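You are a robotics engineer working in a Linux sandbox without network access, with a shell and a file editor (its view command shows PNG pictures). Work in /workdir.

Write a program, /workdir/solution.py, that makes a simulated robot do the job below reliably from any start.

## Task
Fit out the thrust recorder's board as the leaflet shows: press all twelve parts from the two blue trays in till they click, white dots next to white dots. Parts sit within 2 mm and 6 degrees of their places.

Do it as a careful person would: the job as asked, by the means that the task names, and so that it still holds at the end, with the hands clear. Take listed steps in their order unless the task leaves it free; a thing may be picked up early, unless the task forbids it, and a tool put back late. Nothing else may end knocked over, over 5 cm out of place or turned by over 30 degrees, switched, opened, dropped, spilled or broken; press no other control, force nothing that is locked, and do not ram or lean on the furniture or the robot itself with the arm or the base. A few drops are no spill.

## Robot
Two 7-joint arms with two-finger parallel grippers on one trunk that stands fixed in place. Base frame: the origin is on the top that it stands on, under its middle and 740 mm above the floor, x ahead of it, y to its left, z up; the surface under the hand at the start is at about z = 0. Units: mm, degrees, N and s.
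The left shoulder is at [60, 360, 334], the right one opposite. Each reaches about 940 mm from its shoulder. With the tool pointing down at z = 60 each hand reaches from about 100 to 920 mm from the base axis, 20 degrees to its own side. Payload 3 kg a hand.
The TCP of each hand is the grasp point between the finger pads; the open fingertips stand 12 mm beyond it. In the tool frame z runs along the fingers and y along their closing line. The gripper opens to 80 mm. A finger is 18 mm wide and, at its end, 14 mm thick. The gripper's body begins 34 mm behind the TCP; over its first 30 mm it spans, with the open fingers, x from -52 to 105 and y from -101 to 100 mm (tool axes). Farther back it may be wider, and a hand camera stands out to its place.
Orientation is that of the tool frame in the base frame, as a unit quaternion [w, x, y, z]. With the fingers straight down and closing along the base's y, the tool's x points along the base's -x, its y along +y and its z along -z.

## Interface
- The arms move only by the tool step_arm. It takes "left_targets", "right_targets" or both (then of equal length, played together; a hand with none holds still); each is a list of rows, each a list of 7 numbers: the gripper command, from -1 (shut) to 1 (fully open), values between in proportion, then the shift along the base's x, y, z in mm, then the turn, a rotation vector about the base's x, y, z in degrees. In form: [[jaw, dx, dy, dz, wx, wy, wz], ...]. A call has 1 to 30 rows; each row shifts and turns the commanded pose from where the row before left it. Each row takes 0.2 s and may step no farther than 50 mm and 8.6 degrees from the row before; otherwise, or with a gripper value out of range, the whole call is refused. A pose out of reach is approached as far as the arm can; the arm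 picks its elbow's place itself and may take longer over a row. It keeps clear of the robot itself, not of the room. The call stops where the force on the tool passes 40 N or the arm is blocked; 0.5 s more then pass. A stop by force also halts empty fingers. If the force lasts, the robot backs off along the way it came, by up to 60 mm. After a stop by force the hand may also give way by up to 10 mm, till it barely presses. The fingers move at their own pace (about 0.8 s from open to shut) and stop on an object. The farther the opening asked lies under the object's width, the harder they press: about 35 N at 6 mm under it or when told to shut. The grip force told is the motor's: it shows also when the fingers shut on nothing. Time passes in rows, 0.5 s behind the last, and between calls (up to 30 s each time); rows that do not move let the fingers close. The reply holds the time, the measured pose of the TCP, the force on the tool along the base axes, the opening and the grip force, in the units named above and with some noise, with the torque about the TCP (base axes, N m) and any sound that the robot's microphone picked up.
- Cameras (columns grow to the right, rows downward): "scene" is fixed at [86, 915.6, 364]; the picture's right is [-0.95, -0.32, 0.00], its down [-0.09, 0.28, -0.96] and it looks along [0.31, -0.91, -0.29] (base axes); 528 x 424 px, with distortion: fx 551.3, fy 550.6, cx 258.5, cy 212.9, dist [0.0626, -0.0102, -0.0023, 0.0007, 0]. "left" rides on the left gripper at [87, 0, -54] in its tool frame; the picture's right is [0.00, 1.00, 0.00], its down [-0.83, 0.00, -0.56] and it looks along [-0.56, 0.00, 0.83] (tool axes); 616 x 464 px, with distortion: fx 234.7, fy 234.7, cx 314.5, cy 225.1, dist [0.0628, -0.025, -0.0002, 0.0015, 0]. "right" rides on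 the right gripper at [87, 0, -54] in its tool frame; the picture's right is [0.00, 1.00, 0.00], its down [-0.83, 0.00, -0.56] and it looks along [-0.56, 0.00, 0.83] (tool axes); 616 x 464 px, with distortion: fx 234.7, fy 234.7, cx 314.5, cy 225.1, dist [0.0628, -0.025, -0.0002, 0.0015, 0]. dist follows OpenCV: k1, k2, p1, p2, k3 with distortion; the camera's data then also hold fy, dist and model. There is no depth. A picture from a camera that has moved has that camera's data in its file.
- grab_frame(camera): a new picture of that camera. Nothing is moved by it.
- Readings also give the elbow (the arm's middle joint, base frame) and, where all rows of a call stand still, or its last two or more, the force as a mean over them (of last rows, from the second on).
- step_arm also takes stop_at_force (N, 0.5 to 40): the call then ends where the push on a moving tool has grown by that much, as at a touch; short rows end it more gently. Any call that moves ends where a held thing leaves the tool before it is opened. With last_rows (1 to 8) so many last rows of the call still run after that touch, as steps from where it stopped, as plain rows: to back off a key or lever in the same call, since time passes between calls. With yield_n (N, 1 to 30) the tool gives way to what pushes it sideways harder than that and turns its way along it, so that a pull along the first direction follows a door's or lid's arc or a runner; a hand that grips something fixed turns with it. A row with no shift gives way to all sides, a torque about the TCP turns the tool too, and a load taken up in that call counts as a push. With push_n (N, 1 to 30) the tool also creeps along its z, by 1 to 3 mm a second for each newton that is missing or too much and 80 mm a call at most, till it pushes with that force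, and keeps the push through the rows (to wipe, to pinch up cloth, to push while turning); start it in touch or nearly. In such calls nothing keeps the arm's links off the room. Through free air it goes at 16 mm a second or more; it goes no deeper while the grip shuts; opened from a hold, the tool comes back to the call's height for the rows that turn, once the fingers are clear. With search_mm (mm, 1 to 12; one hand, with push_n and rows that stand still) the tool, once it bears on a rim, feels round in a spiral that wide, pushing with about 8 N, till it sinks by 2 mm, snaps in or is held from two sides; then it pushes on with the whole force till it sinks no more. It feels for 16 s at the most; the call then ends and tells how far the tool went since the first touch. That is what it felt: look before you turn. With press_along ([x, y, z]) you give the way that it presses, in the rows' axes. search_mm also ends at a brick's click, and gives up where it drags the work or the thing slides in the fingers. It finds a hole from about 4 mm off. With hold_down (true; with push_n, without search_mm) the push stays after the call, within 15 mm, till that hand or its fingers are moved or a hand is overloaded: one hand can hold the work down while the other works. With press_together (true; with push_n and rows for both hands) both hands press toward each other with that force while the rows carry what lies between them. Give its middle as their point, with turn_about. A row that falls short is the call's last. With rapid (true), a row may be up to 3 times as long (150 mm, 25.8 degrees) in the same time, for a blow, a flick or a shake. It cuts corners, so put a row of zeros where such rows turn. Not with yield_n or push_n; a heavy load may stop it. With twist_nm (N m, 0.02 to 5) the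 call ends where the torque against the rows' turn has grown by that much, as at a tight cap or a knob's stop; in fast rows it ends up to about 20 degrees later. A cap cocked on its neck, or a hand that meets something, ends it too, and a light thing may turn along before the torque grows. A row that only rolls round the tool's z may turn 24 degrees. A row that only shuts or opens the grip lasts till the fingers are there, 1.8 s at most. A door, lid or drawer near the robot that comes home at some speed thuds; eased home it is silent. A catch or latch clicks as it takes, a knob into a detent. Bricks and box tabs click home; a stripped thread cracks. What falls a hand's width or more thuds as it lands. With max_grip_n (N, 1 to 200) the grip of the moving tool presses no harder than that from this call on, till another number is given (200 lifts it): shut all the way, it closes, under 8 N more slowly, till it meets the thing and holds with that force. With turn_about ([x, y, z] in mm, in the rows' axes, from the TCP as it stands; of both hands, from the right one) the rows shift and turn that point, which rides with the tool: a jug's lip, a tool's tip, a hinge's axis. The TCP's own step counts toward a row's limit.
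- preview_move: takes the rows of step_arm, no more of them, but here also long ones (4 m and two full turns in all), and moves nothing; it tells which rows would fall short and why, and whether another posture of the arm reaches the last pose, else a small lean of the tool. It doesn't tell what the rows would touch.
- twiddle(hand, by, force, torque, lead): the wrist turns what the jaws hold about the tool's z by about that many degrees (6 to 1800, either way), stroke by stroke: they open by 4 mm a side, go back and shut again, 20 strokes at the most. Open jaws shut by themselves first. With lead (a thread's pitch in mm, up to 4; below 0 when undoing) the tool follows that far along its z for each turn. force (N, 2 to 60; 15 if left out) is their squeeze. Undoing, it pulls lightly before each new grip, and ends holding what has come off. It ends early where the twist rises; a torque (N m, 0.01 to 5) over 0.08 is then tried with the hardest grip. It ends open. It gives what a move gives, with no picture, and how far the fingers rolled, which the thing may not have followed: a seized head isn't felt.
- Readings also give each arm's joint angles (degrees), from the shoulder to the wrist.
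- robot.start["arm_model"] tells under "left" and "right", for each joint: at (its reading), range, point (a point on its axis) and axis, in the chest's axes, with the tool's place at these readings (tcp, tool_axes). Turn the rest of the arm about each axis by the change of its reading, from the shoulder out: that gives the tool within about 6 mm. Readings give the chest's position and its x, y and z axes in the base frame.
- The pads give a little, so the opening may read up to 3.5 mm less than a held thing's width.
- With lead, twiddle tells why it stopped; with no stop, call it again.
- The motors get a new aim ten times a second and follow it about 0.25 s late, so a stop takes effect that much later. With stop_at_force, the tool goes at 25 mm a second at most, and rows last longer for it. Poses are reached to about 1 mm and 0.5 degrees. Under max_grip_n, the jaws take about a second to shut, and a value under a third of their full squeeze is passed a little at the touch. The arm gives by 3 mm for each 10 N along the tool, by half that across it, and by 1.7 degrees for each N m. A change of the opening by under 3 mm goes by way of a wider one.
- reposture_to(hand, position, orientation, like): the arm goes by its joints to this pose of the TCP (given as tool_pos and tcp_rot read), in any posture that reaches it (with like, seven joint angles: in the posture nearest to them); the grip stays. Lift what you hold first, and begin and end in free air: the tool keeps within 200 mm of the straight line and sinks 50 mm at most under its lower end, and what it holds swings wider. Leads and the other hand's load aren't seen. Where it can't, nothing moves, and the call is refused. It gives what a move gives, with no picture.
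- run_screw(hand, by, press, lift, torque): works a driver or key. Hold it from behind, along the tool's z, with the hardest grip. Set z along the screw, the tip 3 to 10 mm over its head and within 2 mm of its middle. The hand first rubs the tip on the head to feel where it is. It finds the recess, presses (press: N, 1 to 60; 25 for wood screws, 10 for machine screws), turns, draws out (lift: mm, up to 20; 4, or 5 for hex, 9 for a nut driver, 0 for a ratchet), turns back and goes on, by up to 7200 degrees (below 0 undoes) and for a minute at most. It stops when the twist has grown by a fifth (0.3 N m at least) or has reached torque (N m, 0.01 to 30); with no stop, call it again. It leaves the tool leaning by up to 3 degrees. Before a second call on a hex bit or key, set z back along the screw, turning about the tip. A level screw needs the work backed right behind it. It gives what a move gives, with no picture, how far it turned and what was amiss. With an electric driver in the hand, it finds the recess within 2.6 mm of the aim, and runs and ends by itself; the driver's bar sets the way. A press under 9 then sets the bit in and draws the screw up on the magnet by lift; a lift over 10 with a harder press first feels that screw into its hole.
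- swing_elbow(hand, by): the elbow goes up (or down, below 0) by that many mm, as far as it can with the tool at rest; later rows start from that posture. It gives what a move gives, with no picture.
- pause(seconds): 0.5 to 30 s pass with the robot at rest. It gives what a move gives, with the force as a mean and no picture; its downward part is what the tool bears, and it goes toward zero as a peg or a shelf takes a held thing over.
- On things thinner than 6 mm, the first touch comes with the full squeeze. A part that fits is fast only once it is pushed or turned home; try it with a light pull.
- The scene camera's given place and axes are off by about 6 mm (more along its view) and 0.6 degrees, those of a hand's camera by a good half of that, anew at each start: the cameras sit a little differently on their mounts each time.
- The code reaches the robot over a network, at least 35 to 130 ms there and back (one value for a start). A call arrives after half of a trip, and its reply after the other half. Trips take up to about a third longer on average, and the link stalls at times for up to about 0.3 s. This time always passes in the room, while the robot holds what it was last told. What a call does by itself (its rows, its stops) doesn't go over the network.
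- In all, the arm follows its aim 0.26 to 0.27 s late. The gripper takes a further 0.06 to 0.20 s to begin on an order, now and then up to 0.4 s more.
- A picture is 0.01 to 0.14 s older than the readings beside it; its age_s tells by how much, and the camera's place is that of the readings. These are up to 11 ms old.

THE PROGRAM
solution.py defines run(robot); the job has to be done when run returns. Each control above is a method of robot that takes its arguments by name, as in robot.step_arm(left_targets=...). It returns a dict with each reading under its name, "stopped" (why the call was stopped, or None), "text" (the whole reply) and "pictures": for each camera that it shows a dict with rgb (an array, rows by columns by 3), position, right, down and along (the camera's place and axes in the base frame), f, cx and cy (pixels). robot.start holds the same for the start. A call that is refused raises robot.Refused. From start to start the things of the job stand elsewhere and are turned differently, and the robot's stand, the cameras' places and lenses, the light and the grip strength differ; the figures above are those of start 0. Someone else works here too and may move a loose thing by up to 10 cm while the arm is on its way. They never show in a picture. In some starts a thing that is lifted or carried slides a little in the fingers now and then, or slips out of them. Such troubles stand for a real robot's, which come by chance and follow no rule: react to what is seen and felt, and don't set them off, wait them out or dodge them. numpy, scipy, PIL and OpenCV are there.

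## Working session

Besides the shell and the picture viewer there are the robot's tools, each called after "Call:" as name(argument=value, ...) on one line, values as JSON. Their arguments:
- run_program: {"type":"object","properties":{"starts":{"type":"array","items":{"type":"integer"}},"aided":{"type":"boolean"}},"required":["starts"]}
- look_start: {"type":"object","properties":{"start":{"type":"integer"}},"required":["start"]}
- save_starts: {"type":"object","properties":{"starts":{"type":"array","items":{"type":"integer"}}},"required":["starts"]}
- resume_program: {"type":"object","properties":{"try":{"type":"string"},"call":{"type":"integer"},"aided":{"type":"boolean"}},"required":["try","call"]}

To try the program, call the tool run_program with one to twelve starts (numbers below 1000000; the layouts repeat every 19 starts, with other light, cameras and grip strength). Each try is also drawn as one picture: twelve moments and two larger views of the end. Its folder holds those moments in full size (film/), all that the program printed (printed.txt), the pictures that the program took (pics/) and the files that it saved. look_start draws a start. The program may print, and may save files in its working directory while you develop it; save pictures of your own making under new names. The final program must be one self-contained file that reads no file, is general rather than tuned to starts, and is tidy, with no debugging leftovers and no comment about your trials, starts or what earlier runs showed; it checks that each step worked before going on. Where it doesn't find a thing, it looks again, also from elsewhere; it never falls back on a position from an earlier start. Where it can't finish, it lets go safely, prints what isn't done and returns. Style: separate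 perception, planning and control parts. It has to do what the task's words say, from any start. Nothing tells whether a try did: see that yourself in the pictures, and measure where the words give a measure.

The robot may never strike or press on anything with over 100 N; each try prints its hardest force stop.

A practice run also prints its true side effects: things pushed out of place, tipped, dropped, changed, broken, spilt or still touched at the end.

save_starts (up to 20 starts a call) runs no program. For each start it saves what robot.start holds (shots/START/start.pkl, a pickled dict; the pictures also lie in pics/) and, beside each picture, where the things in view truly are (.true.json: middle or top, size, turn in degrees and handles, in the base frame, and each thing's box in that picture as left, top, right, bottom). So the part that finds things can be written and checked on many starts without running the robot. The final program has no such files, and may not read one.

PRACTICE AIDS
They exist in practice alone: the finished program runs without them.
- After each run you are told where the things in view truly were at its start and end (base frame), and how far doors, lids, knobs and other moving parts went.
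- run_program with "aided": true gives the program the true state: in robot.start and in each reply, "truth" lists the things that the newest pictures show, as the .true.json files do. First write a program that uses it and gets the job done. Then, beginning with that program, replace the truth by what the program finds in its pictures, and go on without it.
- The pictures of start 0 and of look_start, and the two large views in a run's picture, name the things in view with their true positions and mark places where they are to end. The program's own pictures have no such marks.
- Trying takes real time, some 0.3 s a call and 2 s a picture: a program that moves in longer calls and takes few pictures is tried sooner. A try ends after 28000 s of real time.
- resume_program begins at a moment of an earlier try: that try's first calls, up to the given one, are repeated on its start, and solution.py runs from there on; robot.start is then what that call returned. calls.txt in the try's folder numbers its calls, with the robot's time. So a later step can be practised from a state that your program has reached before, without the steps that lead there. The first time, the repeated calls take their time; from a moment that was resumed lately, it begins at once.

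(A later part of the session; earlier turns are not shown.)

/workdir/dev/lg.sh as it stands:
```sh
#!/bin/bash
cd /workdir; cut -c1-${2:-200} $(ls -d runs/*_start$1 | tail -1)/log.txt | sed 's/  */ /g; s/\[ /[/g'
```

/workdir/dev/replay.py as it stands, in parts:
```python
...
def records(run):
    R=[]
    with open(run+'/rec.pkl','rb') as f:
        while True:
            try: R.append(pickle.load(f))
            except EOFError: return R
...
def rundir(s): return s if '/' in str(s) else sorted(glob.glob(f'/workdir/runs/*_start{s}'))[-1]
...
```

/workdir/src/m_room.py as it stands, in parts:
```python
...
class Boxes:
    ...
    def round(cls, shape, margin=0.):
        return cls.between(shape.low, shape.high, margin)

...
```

Call:
run_program(starts=[39,40,41,43,46,47,49,50,51,52,54,56], aided=true)

```text
start 39: the program ran to its end; ended at 1842 s after 1197 calls; force stops 0; side effects: none; picture: runs/017_start39/film.png
truly, at the start (base frame, mm): recorder carrier board middle [338.0, -80.0, 18.0], turned -3.0 degrees; blue processor module middle [278.0, 114.0, 10.0], turned -102.0 degrees; green amplifier module middle [323.0, 277.0, 9.0], turned -118.0 degrees; green amplifier module middle [450.0, -302.0, 9.0], turned 127.0 degrees; red current module middle [352.0, -407.0, 10.0], turned 108.0 degrees; purple clock module middle [312.0, 345.0, 6.0], turned -42.0 degrees; teal display module middle [200.0, 267.0, 6.0], turned 146.0 degrees; orange relay middle [238.0, -359.0, 10.0], turned 2.0 degrees; black buzzer middle [462.0, 286.0, 11.0], turned -166.0 degrees; yellow fuse middle [478.0, -59.0, 9.0], turned -121.0 degrees; green terminal plug middle [271.0, 45.0, 6.0], turned -155.0 degrees; green terminal plug middle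 [316.0, 190.0, 10.0], turned 34.0 degrees; silver menu knob middle [275.0, -305.0, 12.0], turned -3.0 degrees; thrust recorder leaflet middle [611.0, -32.0, 133.0], turned -91.0 degrees; blue module tray middle [365.0, 195.0, 7.0], turned -90.0 degrees; blue parts tray middle [365.0, -315.0, 7.0], turned -90.0 degrees
truly, at the end (base frame, mm): recorder carrier board middle [338.0, -80.0, 18.0], turned -3.0 degrees; blue processor module middle [272.0, -77.0, 27.0], turned -3.0 degrees; green amplifier module middle [318.0, -35.0, 25.0], turned -3.0 degrees; green amplifier module middle [273.0, -33.0, 25.0], turned -3.0 degrees; red current module middle [365.0, -37.0, 26.0], turned -3.0 degrees; purple clock module middle [324.0, -79.0, 26.0], turned -3.0 degrees; teal display module middle [275.0, -121.0, 25.0], turned -3.0 degrees; orange relay middle [368.0, -82.0, 30.0], turned -3.0 degrees; black buzzer middle [330.0, -124.0, 27.0], turned 0.0 degrees; yellow fuse middle [411.0, -40.0, 28.0], turned -3.0 degrees; green terminal plug middle [410.0, -128.0, 30.0], turned -3.0 degrees; green terminal plug middle [412.0, -84.0, 30.0], turned -2.0 degrees; silver menu knob middle [369.0, -126.0, 32.0], turned 66.0 degrees
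BUZZER: there is no way for the right hand to [400.  -5. 145.]
POWER: the terminal plug slipped out of the left hand
POWER: the left hand did not get where it was sent (stopped in row 1 (left hand): the held thing left the tool; the commanded pose is now the measured one)
all twelve parts are in

start 40: the program ran to its end; ended at 1897 s after 1795 calls; force stops 0; side effects: none; picture: runs/017_start40/film.png
truly, at the start (base frame, mm): recorder carrier board middle [354.0, 6.0, 18.0], turned -91.0 degrees; blue processor module middle [161.0, 285.0, 6.0], turned 35.0 degrees; green amplifier module middle [416.0, 196.0, 9.0], turned 74.0 degrees; green amplifier module middle [308.0, -190.0, 9.0], turned 138.0 degrees; red current module middle [240.0, -232.0, 6.0], turned 94.0 degrees; purple clock module middle [305.0, 403.0, 6.0], turned 153.0 degrees; teal display module middle [528.0, 277.0, 6.0], turned -166.0 degrees; orange relay middle [418.0, -348.0, 14.0], turned -87.0 degrees; black buzzer middle [456.0, 8.0, 8.0], turned -149.0 degrees; yellow fuse middle [365.0, -180.0, 6.0], turned 140.0 degrees; silver menu knob middle [475.0, -127.0, 8.0], turned -106.0 degrees; thrust recorder leaflet middle [615.0, -10.0, 133.0], turned -90.0 degrees; blue parts tray middle [361.0, -268.0, 7.0], turned -90.0 degrees; blue module tray middle [365.0, 245.0, 7.0], turned -90.0 degrees
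truly, at the end (base frame, mm): recorder carrier board middle [354.0, 6.0, 18.0], turned -90.0 degrees; blue processor module middle [161.0, 285.0, 6.0], turned 35.0 degrees; green amplifier module middle [398.0, 28.0, 25.0], turned -90.0 degrees; green amplifier module middle [399.0, 73.0, 25.0], turned -91.0 degrees; red current module middle [398.0, -19.0, 26.0], turned -90.0 degrees; purple clock module middle [354.0, 20.0, 26.0], turned -91.0 degrees; teal display module middle [311.0, 66.0, 25.0], turned -91.0 degrees; orange relay middle [354.0, -24.0, 30.0], turned -90.0 degrees; black buzzer middle [310.0, 12.0, 27.0], turned -88.0 degrees; green terminal plug middle [309.0, -68.0, 30.0], turned -90.0 degrees; green terminal plug middle [353.0, -69.0, 30.0], turned -91.0 degrees; silver menu knob middle [310.0, -27.0, 32.0], turned -76.0 degrees
FUSE: the right hand did not get a proper hold of the fuse
CLOCK: the clock module slipped out of the right hand
CLOCK: the clock module slipped out of the left hand
CPU: there is no way to take the processor
CPU: there is no way to take the processor
CPU: there is no way to take the processor
CPU: there is no way to take the processor
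CPU: there is no way to take the processor
CPU: there is no way to take the processor
CPU: there is no way to take the processor
MOTOR: the terminal plug slipped out of the left hand
not done: CPU

start 41: the program ran to its end; ended at 90 s after 56 calls; force stops 0; side effects: none; picture: runs/017_start41/film.png
truly, at the start (base frame, mm): recorder carrier board middle [338.0, -72.0, 18.0], turned -84.0 degrees; blue processor module middle [395.0, 181.0, 10.0], turned 170.0 degrees; green amplifier module middle [234.0, 228.0, 9.0], turned -22.0 degrees; green amplifier module middle [198.0, -191.0, 5.0], turned 54.0 degrees; red current module middle [265.0, -320.0, 10.0], turned 71.0 degrees; purple clock module middle [177.0, -41.0, 6.0], turned -10.0 degrees; teal display module middle [196.0, 45.0, 6.0], turned -4.0 degrees; orange relay middle [202.0, -82.0, 10.0], turned -176.0 degrees; black buzzer middle [412.0, 235.0, 12.0], turned 136.0 degrees; yellow fuse middle [268.0, -440.0, 9.0], turned -127.0 degrees; green terminal plug middle [171.0, -12.0, 6.0], turned 7.0 degrees; green terminal plug middle [308.0, 211.0, 10.0], turned 18.0 degrees; silver menu knob middle [266.0, -394.0, 12.0], turned -158.0 degrees; thrust recorder leaflet middle [560.0, -58.0, 133.0], turned -89.0 degrees; blue parts tray middle [315.0, -315.0, 7.0], turned -90.0 degrees; yellow duster middle [291.0, -644.0, 17.0]
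truly, at the end (base frame, mm): recorder carrier board middle [338.0, -72.0, 18.0], turned -84.0 degrees; blue processor module middle [395.0, 181.0, 10.0], turned 170.0 degrees; green amplifier module middle [234.0, 228.0, 9.0], turned -22.0 degrees; green amplifier module middle [198.0, -191.0, 5.0], turned 54.0 degrees; red current module middle [265.0, -320.0, 10.0], turned 71.0 degrees; purple clock module middle [177.0, -41.0, 6.0], turned -10.0 degrees; teal display module middle [196.0, 45.0, 6.0], turned -4.0 degrees; orange relay middle [202.0, -82.0, 10.0], turned -176.0 degrees; black buzzer middle [412.0, 235.0, 12.0], turned 136.0 degrees; yellow fuse middle [268.0, -440.0, 9.0], turned -127.0 degrees; green terminal plug middle [171.0, -12.0, 6.0], turned 7.0 degrees; green terminal plug middle [308.0, 211.0, 10.0], turned 18.0 degrees; silver menu knob middle [266.0, -394.0, 12.0], turned -158.0 degrees
the views of the right camera do not agree
not done: THRUST, TORQUE, FUSE, CURRENT, CLOCK, CPU, RELAY, BUZZER, DISPLAY, MOTOR, POWER, MENU

start 43: the program ran to its end; ended at 42 s after 19 calls; force stops 0; side effects: none; picture: runs/017_start43/film.png
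truly, at the start (base frame, mm): recorder carrier board middle [378.0, -159.0, 18.0], turned -69.0 degrees; blue processor module middle [120.0, 144.0, 6.0], turned -59.0 degrees; green amplifier module middle [319.0, 100.0, 9.0], turned -105.0 degrees; green amplifier module middle [175.0, -250.0, 5.0], turned -15.0 degrees; red current module middle [178.0, -341.0, 6.0], turned -148.0 degrees; purple clock module middle [322.0, 5.0, 10.0], turned -124.0 degrees; teal display module middle [161.0, 18.0, 6.0], turned -15.0 degrees; orange relay middle [212.0, -195.0, 10.0], turned 6.0 degrees; black buzzer middle [426.0, 60.0, 12.0], turned -66.0 degrees; yellow fuse middle [397.0, -405.0, 6.0], turned 136.0 degrees; green terminal plug middle [207.0, -82.0, 6.0], turned 66.0 degrees; green terminal plug middle [416.0, 25.0, 10.0], turned -48.0 degrees; silver menu knob middle [418.0, -354.0, 12.0], turned -91.0 degrees; thrust recorder leaflet middle [602.0, -140.0, 133.0], turned -89.0 degrees; blue parts tray middle [360.0, -432.0, 7.0], turned -89.0 degrees; yellow duster middle [341.0, -744.0, 17.0]
truly, at the end (base frame, mm): recorder carrier board middle [378.0, -159.0, 18.0], turned -69.0 degrees; blue processor module middle [120.0, 144.0, 6.0], turned -59.0 degrees; green amplifier module middle [319.0, 100.0, 9.0], turned -105.0 degrees; green amplifier module middle [175.0, -250.0, 5.0], turned -15.0 degrees; red current module middle [178.0, -341.0, 6.0], turned -148.0 degrees; purple clock module middle [322.0, 5.0, 10.0], turned -124.0 degrees; teal display module middle [161.0, 18.0, 6.0], turned -15.0 degrees; orange relay middle [212.0, -195.0, 10.0], turned 6.0 degrees; black buzzer middle [426.0, 60.0, 12.0], turned -66.0 degrees; yellow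 fuse middle [397.0, -405.0, 6.0], turned 136.0 degrees; green terminal plug middle [207.0, -82.0, 6.0], turned 66.0 degrees; green terminal plug middle [416.0, 25.0, 10.0], turned -48.0 degrees; silver menu knob middle [418.0, -354.0, 12.0], turned -91.0 degrees
the views of the right camera do not agree
not done: THRUST, TORQUE, FUSE, CURRENT, CLOCK, CPU, RELAY, BUZZER, DISPLAY, MOTOR, POWER, MENU

start 46: the program ran to its end; ended at 1352 s after 1029 calls; force stops 0; side effects: none; picture: runs/017_start46/film.png
truly, at the start (base frame, mm): recorder carrier board middle [362.0, -73.0, 18.0], turned -94.0 degrees; blue processor module middle [186.0, 6.0, 6.0], turned -170.0 degrees; green amplifier module middle [380.0, 281.0, 9.0], turned -108.0 degrees; green amplifier module middle [280.0, -238.0, 9.0], turned -177.0 degrees; red current module middle [452.0, -415.0, 6.0], turned 56.0 degrees; purple clock module middle [199.0, -143.0, 6.0], turned -53.0 degrees; teal display module middle [107.0, 161.0, 6.0], turned -23.0 degrees; orange relay middle [398.0, -274.0, 14.0], turned 116.0 degrees; black buzzer middle [245.0, 112.0, 12.0], turned 43.0 degrees; yellow fuse middle [220.0, -227.0, 6.0], turned -80.0 degrees; green terminal plug middle [180.0, -241.0, 6.0], turned 67.0 degrees; green terminal plug middle [176.0, -58.0, 6.0], turned -143.0 degrees; silver menu knob middle [488.0, -365.0, 8.0], turned 175.0 degrees; thrust recorder leaflet middle [563.0, -96.0, 133.0], turned -92.0 degrees; yellow duster middle [291.0, -644.0, 17.0]; blue parts tray middle [315.0, -315.0, 7.0], turned -90.0 degrees
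truly, at the end (base frame, mm): recorder carrier board middle [362.0, -73.0, 18.0], turned -94.0 degrees; blue processor module middle [366.0, -8.0, 27.0], turned -94.0 degrees; green amplifier module middle [410.0, -8.0, 25.0], turned -94.0 degrees; green amplifier module middle [407.0, -54.0, 25.0], turned -93.0 degrees; red current module middle [404.0, -100.0, 26.0], turned -94.0 degrees; purple clock module middle [363.0, -59.0, 26.0], turned -94.0 degrees; teal display module middle [322.0, -10.0, 25.0], turned -94.0 degrees; orange relay middle [360.0, -103.0, 30.0], turned -93.0 degrees; black buzzer middle [319.0, -65.0, 27.0], turned -98.0 degrees; yellow fuse middle [401.0, -146.0, 28.0], turned -95.0 degrees; green terminal plug middle [313.0, -144.0, 30.0], turned -93.0 degrees; green terminal plug middle [357.0, -147.0, 30.0], turned -94.0 degrees; silver menu knob middle [316.0, -104.0, 32.0], turned -138.0 degrees
MENU: the right arm cannot rise
MENU: the right arm cannot rise
MENU: the right arm cannot rise
MENU: the right arm cannot rise
MENU: the right arm cannot rise
all twelve parts are in

start 47: the program ran to its end; ended at 1697 s after 1342 calls; force stops 0; side effects: none; picture: runs/017_start47/film.png
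truly, at the start (base frame, mm): recorder carrier board middle [324.0, 48.0, 18.0], turned -93.0 degrees; blue processor module middle [389.0, 264.0, 10.0], turned 24.0 degrees; green amplifier module middle [210.0, 145.0, 5.0], turned 47.0 degrees; green amplifier module middle [238.0, -195.0, 9.0], turned -129.0 degrees; red current module middle [167.0, -28.0, 6.0], turned 2.0 degrees; purple clock module middle [156.0, 301.0, 6.0], turned 87.0 degrees; teal display module middle [140.0, 188.0, 6.0], turned 164.0 degrees; orange relay middle [455.0, -254.0, 10.0], turned 107.0 degrees; black buzzer middle [253.0, 336.0, 12.0], turned -71.0 degrees; yellow fuse middle [195.0, -255.0, 9.0], turned -14.0 degrees; green terminal plug middle [313.0, 351.0, 10.0], turned 139.0 degrees; silver menu knob middle [312.0, -172.0, 12.0], turned -167.0 degrees; thrust recorder leaflet middle [558.0, 70.0, 133.0], turned -92.0 degrees; yellow duster middle [291.0, -544.0, 17.0]; blue parts tray middle [315.0, -215.0, 7.0], turned -90.0 degrees; blue module tray middle [315.0, 295.0, 7.0], turned -90.0 degrees
truly, at the end (base frame, mm): recorder carrier board middle [346.0, 28.0, 18.0], turned -93.0 degrees; blue processor module middle [349.0, 94.0, 26.0], turned -93.0 degrees; green amplifier module middle [391.0, 48.0, 25.0], turned -93.0 degrees; green amplifier module middle [393.0, 93.0, 25.0], turned -92.0 degrees; red current module middle [389.0, 1.0, 26.0], turned -93.0 degrees; purple clock module middle [156.0, 301.0, 6.0], turned 87.0 degrees; teal display module middle [305.0, 90.0, 25.0], turned -93.0 degrees; orange relay middle [344.0, -2.0, 30.0], turned -93.0 degrees; black buzzer middle [302.0, 36.0, 27.0], turned -88.0 degrees; yellow fuse middle [386.0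, -45.0, 28.0], turned 86.0 degrees; green terminal plug middle [298.0, -44.0, 30.0], turned -93.0 degrees; green terminal plug middle [342.0, -46.0, 30.0], turned -92.0 degrees; silver menu knob middle [300.0, -3.0, 32.0], turned -164.0 degrees
CLOCK: there is no way to take the clock module
CLOCK: there is no way to take the clock module
CLOCK: there is no way to take the clock module
CLOCK: there is no way to take the clock module
CLOCK: there is no way to take the clock module
CLOCK: there is no way to take the clock module
CLOCK: there is no way to take the clock module
not done: CLOCK

start 49: the program ran to its end; ended at 1382 s after 2052 calls; force stops 0; side effects: log buzzer is still touched; pressed on wallx- with the arm or base; picture: runs/017_start49/film.png
truly, at the start (base frame, mm): recorder carrier board middle [313.0, 88.0, 18.0], turned -92.0 degrees; blue processor module middle [325.0, 411.0, 10.0], turned -158.0 degrees; green amplifier module middle [243.0, 422.0, 9.0], turned 65.0 degrees; green amplifier module middle [59.0, -192.0, 5.0], turned 70.0 degrees; red current module middle [387.0, -150.0, 10.0], turned 100.0 degrees; purple clock module middle [424.0, 27.0, 6.0], turned 169.0 degrees; teal display module middle [158.0, 220.0, 6.0], turned 66.0 degrees; orange relay middle [161.0, -2.0, 10.0], turned -154.0 degrees; black buzzer middle [332.0, 512.0, 8.0], turned 154.0 degrees; yellow fuse middle [308.0, -83.0, 6.0], turned 160.0 degrees; green terminal plug middle [462.0, -172.0, 6.0], turned -114.0 degrees; green terminal plug middle [287.0, 350.0, 10.0], turned -63.0 degrees; silver menu knob middle [368.0, -108.0, 12.0], turned 82.0 degrees; thrust recorder leaflet middle [562.0, 87.0, 133.0], turned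 -89.0 degrees; blue module tray middle [315.0, 345.0, 7.0], turned -90.0 degrees; blue parts tray middle [315.0, -165.0, 7.0], turned -90.0 degrees
truly, at the end (base frame, mm): recorder carrier board middle [313.0, 88.0, 18.0], turned -92.0 degrees; blue processor module middle [315.0, 154.0, 27.0], turned -91.0 degrees; green amplifier module middle [359.0, 155.0, 25.0], turned -92.0 degrees; green amplifier module middle [358.0, 109.0, 25.0], turned -92.0 degrees; red current module middle [357.0, 63.0, 27.0], turned -92.0 degrees; purple clock module middle [314.0, 101.0, 26.0], turned -92.0 degrees; teal display module middle [158.0, 220.0, 6.0], turned 66.0 degrees; orange relay middle [312.0, 58.0, 30.0], turned -92.0 degrees; black buzzer middle [159.0, 41.0, 162.0], turned 81.0 degrees; green terminal plug middle [462.0, -172.0, 6.0], turned -114.0 degrees; green terminal plug middle [287.0, 350.0, 10.0], turned -63.0 degrees; silver menu knob middle [368.0, -109.0, 12.0], turned 82.0 degrees; blue parts tray middle [315.0, -165.0, 7.0], turned -90.0 degrees; blue module tray middle [315.0, 345.0, 7.0], turned -90.0 degrees; thrust recorder leaflet middle [562.0, 87.0, 133.0], turned -89.0 degrees
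e buzzer down
BUZZER: there is no room to put the buzzer down
while letting go: there is no room to put the buzzer down
while letting go: there is no room to put the buzzer down
while letting go: there is no room to put the buzzer down
DISPLAY: it found no way there; nothing moved
DISPLAY: there is no room to put the buzzer down
DISPLAY: there is no room to put the buzzer down
DISPLAY: there is no room to put the buzzer down
DISPLAY: there is no room to put the buzzer down
DISPLAY: there is no room to put the buzzer down
DISPLAY: there is no room to put the buzzer down
while letting go: there is no room to put the buzzer down
while letting go: there is no room to put the buzzer down
while letting go: there is no room to put the buzzer down
MOTOR: it found no way there; nothing moved
MOTOR: there is no room to put the buzzer down
MOTOR: there is no room to put the buzzer down
MOTOR: there is no room to put the buzzer down
MOTOR: there is no room to put the buzzer down
MOTOR: there is no room to put the buzzer down
MOTOR: there is no room to put the buzzer down
while letting go: there is no room to put the buzzer down
while letting go: there is no room to put the buzzer down
while letting go: there is no room to put the buzzer down
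POWER: it found no way there; nothing moved
POWER: there is no room to put the buzzer down
POWER: there is no room to put the buzzer down
POWER: there is no room to put the buzzer down
POWER: there is no room to put the buzzer down
POWER: there is no room to put the buzzer down
POWER: there is no room to put the buzzer down
while letting go: there is no room to put the buzzer down
while letting go: there is no room to put the buzzer down
while letting go: there is no room to put the buzzer down
MENU: it found no way there; nothing moved
MENU: there is no room to put the buzzer down
MENU: there is no room to put the buzzer down
MENU: there is no room to put the buzzer down
MENU: there is no room to put the buzzer down
MENU: there is no room to put the buzzer down
MENU: there is no room to put the buzzer down
while letting go: there is no room to put the buzzer down
while letting go: there is no room to put the buzzer down
while letting go: there is no room to put the buzzer down
it found no way there; nothing moved
while letting go: there is no room to put the buzzer down
while letting go: there is no room to put the buzzer down
while letting go: there is no room to put the buzzer down
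not done: BUZZER, DISPLAY, MOTOR, POWER, MENU

start 50: the program ran to its end; ended at 111 s after 46 calls; force stops 0; side effects: none; picture: runs/017_start50/film.png
truly, at the start (base frame, mm): recorder carrier board middle [379.0, -60.0, 18.0], turned -87.0 degrees; blue processor module middle [340.0, 277.0, 10.0], turned 41.0 degrees; green amplifier module middle [254.0, -50.0, 5.0], turned 2.0 degrees; green amplifier module middle [390.0, -381.0, 9.0], turned -17.0 degrees; red current module middle [571.0, -309.0, 6.0], turned 3.0 degrees; purple clock module middle [165.0, 105.0, 6.0], turned -167.0 degrees; teal display module middle [156.0, 231.0, 6.0], turned -88.0 degrees; orange relay middle [408.0, -224.0, 14.0], turned -169.0 degrees; black buzzer middle [487.0, 4.0, 8.0], turned -170.0 degrees; yellow fuse middle [243.0, -396.0, 9.0], turned -174.0 degrees; green terminal plug middle [404.0, -293.0, 10.0], turned 31.0 degrees; green terminal plug middle [282.0, 216.0, 10.0], turned -32.0 degrees; silver menu knob middle [137.0, -212.0, 8.0], turned -4.0 degrees; thrust recorder leaflet middle [615.0, -60.0, 133.0], turned -90.0 degrees; yellow duster middle [341.0, -644.0, 17.0]; blue parts tray middle [365.0, -315.0, 7.0], turned -90.0 degrees
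truly, at the end (base frame, mm): recorder carrier board middle [379.0, -60.0, 18.0], turned -87.0 degrees; blue processor module middle [340.0, 277.0, 10.0], turned 41.0 degrees; green amplifier module middle [254.0, -50.0, 5.0], turned 2.0 degrees; green amplifier module middle [390.0, -381.0, 9.0], turned -17.0 degrees; red current module middle [571.0, -309.0, 6.0], turned 3.0 degrees; purple clock module middle [165.0, 105.0, 6.0], turned -167.0 degrees; teal display module middle [156.0, 231.0, 6.0], turned -88.0 degrees; orange relay middle [408.0, -224.0, 14.0], turned -169.0 degrees; black buzzer middle [487.0, 4.0, 8.0], turned -170.0 degrees; yellow fuse middle [243.0, -396.0, 9.0], turned -174.0 degrees; green terminal plug middle [404.0, -293.0, 10.0], turned 31.0 degrees; green terminal plug middle [282.0, 216.0, 10.0], turned -32.0 degrees; silver menu knob middle [137.0, -212.0, 8.0], turned -4.0 degrees
the views of the right camera do not agree
not done: THRUST, TORQUE, FUSE, CURRENT, CLOCK, CPU, RELAY, BUZZER, DISPLAY, MOTOR, POWER, MENU

start 51: the program ran to its end; ended at 1913 s after 1394 calls; force stops 0; side effects: none; picture: runs/017_start51/film.png
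truly, at the start (base frame, mm): recorder carrier board middle [326.0, -45.0, 18.0], turned -89.0 degrees; blue processor module middle [338.0, 108.0, 10.0], turned -147.0 degrees; green amplifier module middle [189.0, -50.0, 5.0], turned -96.0 degrees; green amplifier module middle [328.0, -192.0, 5.0], turned 1.0 degrees; red current module middle [387.0, -283.0, 10.0], turned 39.0 degrees; purple clock module middle [237.0, 351.0, 6.0], turned -58.0 degrees; teal display module middle [279.0, 112.0, 10.0], turned 90.0 degrees; orange relay middle [297.0, -324.0, 14.0], turned 8.0 degrees; black buzzer middle [236.0, 112.0, 12.0], turned 99.0 degrees; yellow fuse middle [447.0, -176.0, 9.0], turned 0.0 degrees; green terminal plug middle [207.0, -374.0, 6.0], turned -178.0 degrees; green terminal plug middle [263.0, 220.0, 10.0], turned 67.0 degrees; silver menu knob middle [392.0, -399.0, 12.0], turned 103.0 degrees; thrust recorder leaflet middle [565.0, -60.0, 133.0], turned -90.0 degrees; blue parts tray middle [326.0, -319.0, 7.0], turned -88.0 degrees; yellow duster middle [291.0, -644.0, 17.0]
truly, at the end (base frame, mm): recorder carrier board middle [326.0, -46.0, 18.0], turned -89.0 degrees; blue processor module middle [324.0, 20.0, 26.0], turned -88.0 degrees; green amplifier module middle [369.0, -22.0, 25.0], turned -89.0 degrees; green amplifier module middle [368.0, 23.0, 26.0], turned -88.0 degrees; red current module middle [370.0, -68.0, 26.0], turned -88.0 degrees; purple clock module middle [325.0, -32.0, 26.0], turned -89.0 degrees; teal display module middle [280.0, 13.0, 26.0], turned -89.0 degrees; orange relay middle [326.0, -76.0, 30.0], turned -88.0 degrees; black buzzer middle [281.0, -41.0, 27.0], turned -86.0 degrees; green terminal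 plug middle [207.0, -362.0, 6.0], turned 180.0 degrees; green terminal plug middle [327.0, -120.0, 30.0], turned -89.0 degrees; silver menu knob middle [282.0, -79.0, 32.0], turned 156.0 degrees
POWER: no terminal plug is to be seen
POWER: the right hand did not get a proper hold of the terminal plug
POWER: the right hand did not get a proper hold of the terminal plug
POWER: the right hand did not get a proper hold of the terminal plug
POWER: the right hand did not get a proper hold of the terminal plug
POWER: no terminal plug is to be seen
POWER: no terminal plug is to be seen
not done: POWER

start 52: the program ran to its end; ended at 1500 s after 1465 calls; force stops 0; side effects: log plug is still touched; pressed on wallx- with the arm or base; picture: runs/017_start52/film.png
truly, at the start (base frame, mm): recorder carrier board middle [365.0, 90.0, 18.0], turned -90.0 degrees; blue processor module middle [207.0, 152.0, 6.0], turned -99.0 degrees; green amplifier module middle [373.0, 344.0, 9.0], turned 22.0 degrees; green amplifier module middle [504.0, -206.0, 5.0], turned 8.0 degrees; red current module middle [368.0, -128.0, 10.0], turned -92.0 degrees; purple clock module middle [201.0, 102.0, 6.0], turned -2.0 degrees; teal display module middle [429.0, 369.0, 10.0], turned 6.0 degrees; orange relay middle [179.0, 2.0, 10.0], turned -33.0 degrees; black buzzer middle [198.0, 374.0, 8.0], turned 177.0 degrees; yellow fuse middle [472.0, 53.0, 9.0], turned -3.0 degrees; green terminal plug middle [471.0, 129.0, 6.0], turned -28.0 degrees; green terminal plug middle [471.0, 177.0, 6.0], turned 65.0 degrees; silver menu knob middle [221.0, -15.0, 8.0], turned -135.0 degrees; thrust recorder leaflet middle [606.0, 78.0, 133.0], turned -90.0 degrees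; blue module tray middle [365.0, 345.0, 7.0], turned -90.0 degrees; blue parts tray middle [365.0, -165.0, 7.0], turned -90.0 degrees
truly, at the end (base frame, mm): recorder carrier board middle [365.0, 90.0, 18.0], turned -90.0 degrees; blue processor module middle [365.0, 156.0, 26.0], turned -90.0 degrees; green amplifier module middle [409.0, 158.0, 25.0], turned -90.0 degrees; green amplifier module middle [409.0, 112.0, 25.0], turned -90.0 degrees; red current module middle [409.0, 66.0, 26.0], turned -90.0 degrees; purple clock module middle [365.0, 104.0, 26.0], turned -90.0 degrees; teal display module middle [321.0, 150.0, 26.0], turned -90.0 degrees; orange relay middle [365.0, 60.0, 30.0], turned -90.0 degrees; black buzzer middle [321.0, 96.0, 27.0], turned -87.0 degrees; yellow fuse middle [409.0, 21.0, 28.0], turned 88.0 degrees; green terminal plug middle [322.0, -4.0, 209.0], turned -86.0 degrees; green terminal plug middle [365.0, 16.0, 30.0], turned -90.0 degrees; silver menu knob middle [221.0, -15.0, 8.0], turned -135.0 degrees; blue parts tray middle [365.0, -166.0, 7.0], turned -90.0 degrees; thrust recorder leaflet middle [606.0, 78.0, 133.0], turned -90.0 degrees; blue module tray middle [365.0, 345.0, 7.0], turned -90.0 degrees
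BUZZER: the right hand did not get where it was sent (stopped in row 9 (right hand): the arm was blocked (forearm on something outside); the commanded pose is now the measured one)
BUZZER: the right hand did not get where it was sent (stopped in row 10 (right hand): the arm was blocked (forearm on something outside); the commanded pose is now the measured one)
POWER: the left hand did not get a proper hold of the terminal plug
POWER: the terminal plug has turned in the left hand
POWER: the right hand did not get where it was sent (stopped in row 24 (right hand): the arm was blocked; the commanded pose is now the measured one)
POWER: there is no room to put the terminal plug down
POWER: there is no room to put the terminal plug down
POWER: there is no room to put the terminal plug down
POWER: there is no room to put the terminal plug down
while letting go: there is no room to put the terminal plug down
while letting go: there is no room to put the terminal plug down
while letting go: there is no room to put the terminal plug down
MENU: it found no way there; nothing moved
MENU: there is no room to put the terminal plug down
MENU: there is no room to put the terminal plug down
MENU: there is no room to put the terminal plug down
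MENU: there is no room to put the terminal plug down
MENU: there is no room to put the terminal plug down
MENU: there is no room to put the terminal plug down
while letting go: there is no room to put the terminal plug down
while letting go: there is no room to put the terminal plug down
while letting go: there is no room to put the terminal plug down
it found no way there; nothing moved
while letting go: there is no room to put the terminal plug down
while letting go: there is no room to put the terminal plug down
while letting go: there is no room to put the terminal plug down
not done: POWER, MENU

start 54: the program ran to its end; ended at 1639 s after 1539 calls; force stops 0; side effects: pressed on wallx- with the arm or base; picture: runs/017_start54/film.png
truly, at the start (base frame, mm): recorder carrier board middle [306.0, 101.0, 18.0], turned -87.0 degrees; blue processor module middle [254.0, 330.0, 10.0], turned -45.0 degrees; green amplifier module middle [143.0, 195.0, 5.0], turned -95.0 degrees; green amplifier module middle [219.0, -250.0, 9.0], turned -139.0 degrees; red current module middle [223.0, -84.0, 10.0], turned -3.0 degrees; purple clock module middle [392.0, 433.0, 10.0], turned -46.0 degrees; teal display module middle [258.0, 263.0, 10.0], turned 156.0 degrees; orange relay middle [271.0, -46.0, 10.0], turned 6.0 degrees; black buzzer middle [413.0, 177.0, 8.0], turned 115.0 degrees; yellow fuse middle [185.0, 33.0, 9.0], turned -97.0 degrees; green terminal plug middle [406.0, 33.0, 6.0], turned 124.0 degrees; green terminal plug middle [357.0, 289.0, 10.0], turned -61.0 degrees; silver menu knob middle [375.0, -143.0, 12.0], turned 23.0 degrees; thrust recorder leaflet middle [567.0, 77.0, 133.0], turned -89.0 degrees; blue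 module tray middle [315.0, 345.0, 7.0], turned -90.0 degrees; blue parts tray middle [311.0, -167.0, 7.0], turned -92.0 degrees
truly, at the end (base frame, mm): recorder carrier board middle [306.0, 102.0, 18.0], turned -87.0 degrees; blue processor module middle [254.0, 330.0, 10.0], turned -45.0 degrees; green amplifier module middle [348.0, 126.0, 26.0], turned -87.0 degrees; green amplifier module middle [346.0, 173.0, 25.0], turned -87.0 degrees; red current module middle [223.0, -84.0, 10.0], turned -3.0 degrees; purple clock module middle [392.0, 433.0, 10.0], turned -46.0 degrees; teal display module middle [259.0, 160.0, 25.0], turned -87.0 degrees; orange relay middle [307.0, 72.0, 30.0], turned -87.0 degrees; black buzzer middle [261.0, 106.0, 27.0], turned -82.0 degrees; yellow fuse middle [353.0, 34.0, 28.0], turned -87.0 degrees; green terminal plug middle [311.0, -123.0, 10.0], turned -177.0 degrees; green terminal plug middle [309.0, 28.0, 30.0], turned -86.0 degrees; silver menu knob middle [263.0, 67.0, 32.0], turned 32.0 degrees
CURRENT: the right arm cannot rise
CURRENT: the right arm cannot rise
CURRENT: the right arm cannot rise
CURRENT: the right arm cannot rise
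CURRENT: the right arm cannot rise
CURRENT: the right arm cannot rise
CURRENT: the right arm cannot rise
while letting go: the right arm cannot rise
while letting go: the right arm cannot rise
while letting go: the right arm cannot rise
CLOCK: the right arm cannot rise
CLOCK: the right arm cannot rise
CLOCK: the right arm cannot rise
CLOCK: the right arm cannot rise
CLOCK: the right arm cannot rise
CLOCK: the right arm cannot rise
CLOCK: the right arm cannot rise
while letting go: the right arm cannot rise
while letting go: the right arm cannot rise
while letting go: the right arm cannot rise
CPU: the right arm cannot rise
CPU: the right arm cannot rise
CPU: the right arm cannot rise
CPU: the right arm cannot rise
CPU: the right arm cannot rise
CPU: the right arm cannot rise
CPU: the right arm cannot rise
while letting go: the right arm cannot rise
while letting go: the right arm cannot rise
while letting go: the right arm cannot rise
POWER: the right hand did not get where it was sent (stopped in row 9 (right hand): the arm was blocked (forearm on something outside); the commanded pose is now the measured one)
POWER: the right hand did not get where it was sent (stopped in row 8 (right hand): the arm was blocked (forearm on something outside); the commanded pose is now the measured one)
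POWER: the right hand did not get where it was sent (stopped in row 8 (right hand): the arm was blocked (forearm on something outside); the commanded pose is now the measured one)
POWER: the right hand did not get where it was sent (stopped in row 8 (right hand): the arm was blocked (forearm on something outside); the commanded pose is now the measured one)
POWER: the right hand did not get where it was sent (stopped in row 8 (right hand): the arm was blocked (forearm on something outside); the commanded pose is now the measured one)
POWER: the right hand did not get where it was sent (stopped in row 8 (right hand): the arm was blocked (forearm on something outside); the commanded pose is now the measured one)
not done: CURRENT, CLOCK, CPU, POWER

start 56: the program ran to its end; ended at 1974 s after 1254 calls; force stops 0; side effects: none; picture: runs/017_start56/film.png
truly, at the start (base frame, mm): recorder carrier board middle [394.0, 240.0, 18.0], turned -106.0 degrees; blue processor module middle [500.0, 499.0, 6.0], turned 90.0 degrees; green amplifier module middle [522.0, 566.0, 5.0], turned 100.0 degrees; green amplifier module middle [152.0, -28.0, 5.0], turned -30.0 degrees; red current module middle [330.0, -29.0, 10.0], turned 46.0 degrees; purple clock module middle [353.0, 562.0, 10.0], turned -158.0 degrees; teal display module middle [373.0, 485.0, 10.0], turned 26.0 degrees; orange relay middle [379.0, -12.0, 14.0], turned 93.0 degrees; black buzzer middle [126.0, 506.0, 8.0], turned 106.0 degrees; yellow fuse middle [267.0, 233.0, 9.0], turned 120.0 degrees; green terminal plug middle [315.0, -114.0, 10.0], turned 100.0 degrees; green terminal plug middle [244.0, 493.0, 10.0], turned -68.0 degrees; silver menu knob middle [235.0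, 273.0, 8.0], turned 73.0 degrees; thrust recorder leaflet middle [615.0, 240.0, 133.0], turned -90.0 degrees; blue module tray middle [365.0, 495.0, 7.0], turned -90.0 degrees; blue parts tray middle [353.0, -23.0, 7.0], turned -93.0 degrees
truly, at the end (base frame, mm): recorder carrier board middle [394.0, 240.0, 18.0], turned -106.0 degrees; blue processor module middle [412.0, 303.0, 26.0], turned -105.0 degrees; green amplifier module middle [442.0, 249.0, 25.0], turned -106.0 degrees; green amplifier module middle [455.0, 293.0, 25.0], turned -105.0 degrees; red current module middle [430.0, 205.0, 26.0], turned -106.0 degrees; purple clock module middle [398.0, 254.0, 26.0], turned -106.0 degrees; teal display module middle [368.0, 310.0, 25.0], turned -106.0 degrees; orange relay middle [386.0, 211.0, 30.0], turned -106.0 degrees; black buzzer middle [354.0, 258.0, 27.0], turned -106.0 degrees; yellow fuse middle [192.0, 76.0, 2.0], turned 118.0 degrees; green terminal plug middle [374.0, 169.0, 30.0], turned -106.0 degrees; green terminal plug middle [332.0, 180.0, 30.0], turned -106.0 degrees; silver menu knob middle [343.0, 220.0, 32.0], turned 62.0 degrees
ere it was sent (stopped in row 8 (right hand): the arm was blocked (forearm on something outside); the commanded pose is now the measured one)
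THRUST: the right hand did not get where it was sent (stopped in row 3 (right hand): the arm was blocked; the commanded pose is now the measured one)
FUSE: the right hand did not get where it was sent (stopped in row 12 (right hand): the arm was blocked (forearm on something outside); the commanded pose is now the measured one)
FUSE: the fuse does not go in
FUSE: the right hand did not get where it was sent (stopped in row 10 (right hand): the arm was blocked (forearm on something outside); the commanded pose is now the measured one)
FUSE: the right hand did not get where it was sent (stopped in row 2 (right hand): the arm was blocked (forearm on something outside); the commanded pose is now the measured one)
FUSE: the right hand did not get where it was sent (stopped in row 2 (right hand): the arm was blocked (forearm on something outside); the commanded pose is now the measured one)
FUSE: the right hand did not get where it was sent (stopped in row 2 (right hand): the arm was blocked (forearm on something outside); the commanded pose is now the measured one)
FUSE: the right hand did not get where it was sent (stopped in row 2 (right hand): the arm was blocked (forearm on something outside); the commanded pose is now the measured one)
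while letting go: the right hand did not get where it was sent (stopped in row 2 (right hand): the arm was blocked (forearm on something outside); the commanded pose is now the measured one)
while letting go: the right hand did not get where it was sent (stopped in row 3 (right hand): the arm was blocked (forearm on something outside); the commanded pose is now the measured one)
while letting go: the right hand did not get where it was sent (stopped in row 4 (right hand): the arm was blocked; the commanded pose is now the measured one)
CLOCK: the right hand did not get where it was sent (stopped in row 11 (right hand): the arm was blocked (forearm on something outside); the commanded pose is now the measured one)
CLOCK: the right hand did not get where it was sent (stopped in row 10 (right hand): the arm was blocked (forearm on something outside); the commanded pose is now the measured one)
CLOCK: the right hand did not get where it was sent (stopped in row 10 (right hand): the arm was blocked (forearm on something outside); the commanded pose is now the measured one)
not done: FUSE
```

```bash
cd /workdir/dev; for s in 41 43 50; do echo == $s; ./lg.sh $s 170 | head -32; done
```

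```text
== 41
 15 search_board 0.38 [334. -69. 0.] -83 
 15 search_board 0.36 [345. -68. 0.] -84 
 27 stop row 8 (right hand): TOUCH
 29 feel_table_height 0.30 
 39 stop row 8 (right hand): TOUCH
 41 feel_table_height 0.50 
 51 stop row 8 (right hand): TOUCH
 53 feel_table_height 0.50 
 53 !!! SETBACK in get_bearings the views of the right camera do not agree
 56 unwind right 
 56 make_safe done 
 56 END t=90 cpu=16
== 43
 16 search_board 0.15 [434. -82. 0.] -180 (4s)
 16 search_board 0.38 [379. -160. 0.] -69 
 17 feel_table_height 0.00 
 17 feel_table_height 0.00 
 17 feel_table_height 0.00 
 17 !!! SETBACK in get_bearings the views of the right camera do not agree
 19 make_safe done 
 19 END t=42 cpu=16
== 50
 15 search_board 0.35 [379. -61. 0.] -87 
 15 search_board 0.29 [380. -61. 0.] -87 
 24 search_board 0.35 [379. -61. 0.] -87 (4s)
 24 search_board 0.29 [380. -61. 0.] -87 (4s)
 24 search_board 0.36 [380. -58. 0.] -87 (4s)
 24 search_board 0.17 [477. 87. 0.] -82 (4s)
 34 search_board 0.35 [379. -61. 0.] -87 (4s)
 34 search_board 0.29 [380. -61. 0.] -87 
 34 search_board 0.36 [380. -58. 0.] -87 
 34 search_board 0.17 [477. 87. 0.] -82 (4s)
 34 search_board 0.16 [412. 383. 0.] -164 
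 34 search_board 0.30 [379. -63. 0.] -87 
 38 feel_table_height 0.00 
 41 feel_table_height 0.00 
 44 feel_table_height 0.00 
 44 !!! SETBACK in get_bearings the views of the right camera do not agree
 46 make_safe done 
 46 END t=111 cpu=55
```

View /workdir/runs/017_start56/film.png

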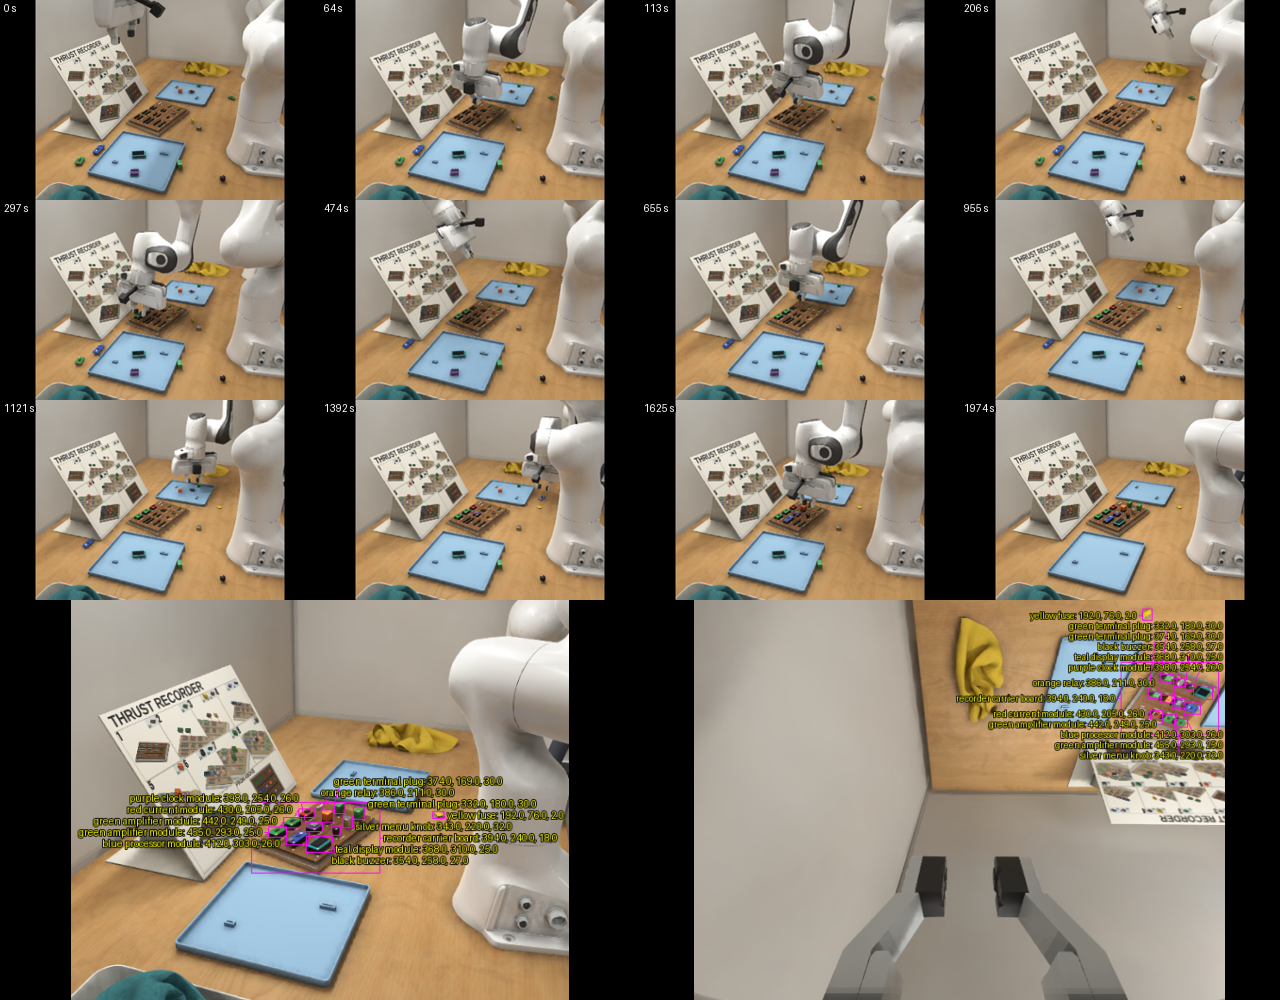

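```bash
cd /workdir/dev; export OMP_NUM_THREADS=1; cat > t_s.py <<'EOF'
from replay import *
for s in (49,52,54,56):
    R=records(rundir(s)); print('==',s,[ (t['name'],t['centre']) for t in R[0][2]['truth'] if 'board' in t['name']]); c=0
    for n,(name,k,r) in enumerate(R):
        if isinstance(r,dict) and r.get('stopped') and 'blocked' in r['stopped']:
            c+=1
            if c<5: print(n,name,r['stopped'][11:70],'tool',np.round(r['right_tool_pos']),'elbow',np.round(r['right_elbow']),np.round(r['right_joint angles']))
    E=np.array([[n,*r['right_elbow'],*r['right_tool_pos']] for n,(name,k,r) in enumerate(R) if isinstance(r,dict) and 'right_elbow' in r])
    print('min elbow y',E[E[:,2].argmin()].round(), 'min elbow x',E[E[:,1].argmin()].round())
    for n in range(1,16):
        r=R[n][2]
        if R[n][0]=='step_arm' and s==56: print(n,'R',np.round(r['right_tool_pos']),np.round(r['right_elbow']),np.round(r['right_joint angles']),'L',np.round(r['left_tool_pos']),np.round(r['left_elbow']))
print(R[0][2]['arm_model']['right'])
EOF
python3 t_s.py
```

```text
== 49 [('recorder carrier board', [313.0, 88.0, 18.0])]
149 step_arm row 13 (right hand): the arm was blocked (forearm on someth tool [ 276. -156.  392.] elbow [ 115. -627.  514.] [-87.  68. 144. 153. -34.  84.  10.]
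151 step_arm row 2 (right hand): the arm was blocked (forearm on somethi tool [ 276. -146.  397.] elbow [ 124. -621.  520.] [-86.  66. 144. 152. -33.  84.  12.]
153 step_arm row 4 (right hand): the arm was blocked; the commanded pose tool [ 295. -189.  446.] elbow [  97. -626.  520.] [-91.  67. 148. 145. -31.  93.  17.]
155 step_arm row 2 (right hand): the arm was blocked; the commanded pose tool [ 298. -193.  453.] elbow [  68. -617.  536.] [-97.  64. 151. 144. -27.  91.  13.]
min elbow y [ 149.  115. -627.  514.  276. -156.  392.] min elbow x [ 319.  -97. -238.  593.  340. -253.  554.]
== 52 [('recorder carrier board', [365.0, 90.0, 18.0])]
475 step_arm row 9 (right hand): the arm was blocked (forearm on somethi tool [ 373. -261.  482.] elbow [ -39. -590.  544.] [-122.   62.  152.  144.  -25.   77.    1.]
546 step_arm row 10 (right hand): the arm was blocked (forearm on someth tool [ 371. -265.  487.] elbow [ -40. -589.  546.] [-122.   63.  153.  144.  -25.   78.    2.]
943 step_arm row 24 (right hand): the arm was blocked; the commanded pos tool [321.  -9. 160.] elbow [ 274. -334.  578.] [ 165.  -37. -100.  133.  122.  -34.  -77.]
min elbow y [ 475.  -39. -590.  544.  373. -261.  482.] min elbow x [ 900.  -60. -400.  636.  350. -380.  659.]
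== 54 [('recorder carrier board', [306.0, 101.0, 18.0])]
1147 step_arm row 9 (right hand): the arm was blocked (forearm on somethi tool [ 373. -259.  481.] elbow [ -38. -589.  543.] [-121.   63.  152.  145.  -25.   76.    1.]
1210 step_arm row 8 (right hand): the arm was blocked (forearm on somethi tool [ 369. -277.  503.] elbow [ -34. -591.  546.] [-121.   62.  153.  140.  -26.   83.    6.]
1276 step_arm row 8 (right hand): the arm was blocked (forearm on somethi tool [ 368. -278.  506.] elbow [ -34. -587.  546.] [-121.   62.  154.  140.  -25.   84.    6.]
1342 step_arm row 8 (right hand): the arm was blocked (forearm on somethi tool [ 367. -280.  511.] elbow [ -29. -592.  546.] [-120.   62.  154.  138.  -26.   85.    8.]
min elbow y [1342.  -29. -592.  546.  367. -280.  511.] min elbow x [1029.  -87. -378.  624.  348. -320.  599.]
== 56 [('recorder carrier board', [394.0, 240.0, 18.0])]
101 step_arm row 8 (right hand): the arm was blocked (forearm on somethi tool [ 213. -112.  248.] elbow [ -79. -453.  616.] [ 42. -44.  18. 170.  16.  54.  19.]
103 step_arm row 3 (right hand): the arm was blocked; the commanded pose tool [ 238. -130.  292.] elbow [-105. -451.  603.] [ 35. -49.  17. 166.  15.  62.  15.]
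214 step_arm row 12 (right hand): the arm was blocked (forearm on someth tool [ 337. -276.  558.] elbow [ -80. -421.  626.] [ 22. -42.  -2. 122.  -3. 103. -25.]
477 step_arm row 10 (right hand): the arm was blocked (forearm on someth tool [243. -86. 292.] elbow [ -11. -463.  634.] [ 56. -37.   1. 160.  -0.  58. -30.]
min elbow y [ 481.  -12. -464.  636.  243.  -90.  292.] min elbow x [ 561. -170. -416.  560.  370. -283.  477.]
1 R [565.  71. 318.] [ 206. -242.  600.] [37. 21.  4. 92. -2. 67. 41.] L [418. 451. 400.] [-46. 330. 645.]
2 R [564.  70. 400.] [ 204. -247.  606.] [37. 19.  4. 83. -2. 78. 41.] L [419. 451. 400.] [-46. 330. 645.]
4 R [ 349. -380.  660.] [ -54. -423.  632.] [ 21. -37. -13. 102.  -8. 114.   8.] L [419. 451. 400.] [-46. 330. 645.]
6 R [ 350. -380.  660.] [ -54. -423.  632.] [ 21. -37. -13. 102.  -8. 114.   8.] L [349. 380. 660.] [-57. 327. 640.]
8 R [ 350. -380.  660.] [ -54. -423.  632.] [ 21. -37. -13. 102.  -8. 114.   8.] L [431.  80. 246.] [192. 319. 630.]
11 R [ 350. -380.  660.] [ -50. -424.  634.] [ 21. -37. -13. 102.  -8. 114.   8.] L [352. 381. 662.] [-51. 330. 639.]
13 R [432. -80. 247.] [ 177. -294.  631.] [ 30.   9.   0. 118.  16.  83.  24.] L [352. 380. 662.] [-53. 323. 640.]
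{'at': [36.93, 21.0, 4.13, 92.09, -1.63, 66.97, 41.39], 'range': [[-164.0, 164.0], [-99.0, 99.0], [-164.0, 164.0], [6.0, 174.0], [-164.0, 164.0], [-33.0, 179.0], [-209.0, 119.0]], 'point': [[60.0, -360.0, 0.0], [60.0, -360.0, 0.0], [150.5, -291.9, 295.0], [208.4, -241.0, 265.5], [499.1, 12.3, 191.2], [499.1, 12.3, 191.2], [565.1, 70.5, 84.2]], 'axis': [[0.0, 0.0, 1.0], [-0.6009, 0.7994, 0.0], [0.2865, 0.2154, 0.9336], [-0.653, 0.7569, 0.0258], [0.6901, 0.6088, -0.3913], [-0.6616, 0.7498, -0.0003], [0.0001, -0.0003, -1.0]], 'slides': [False, False, False, False, False, False, False], 'tcp': [565.1, 70.5, -15.8], 'tool_axes': [[-1.0, -0.0007, -0.0001], [-0.0007, 1.0, -0.0003], [0.0001, -0.0003, -1.0]]}
```

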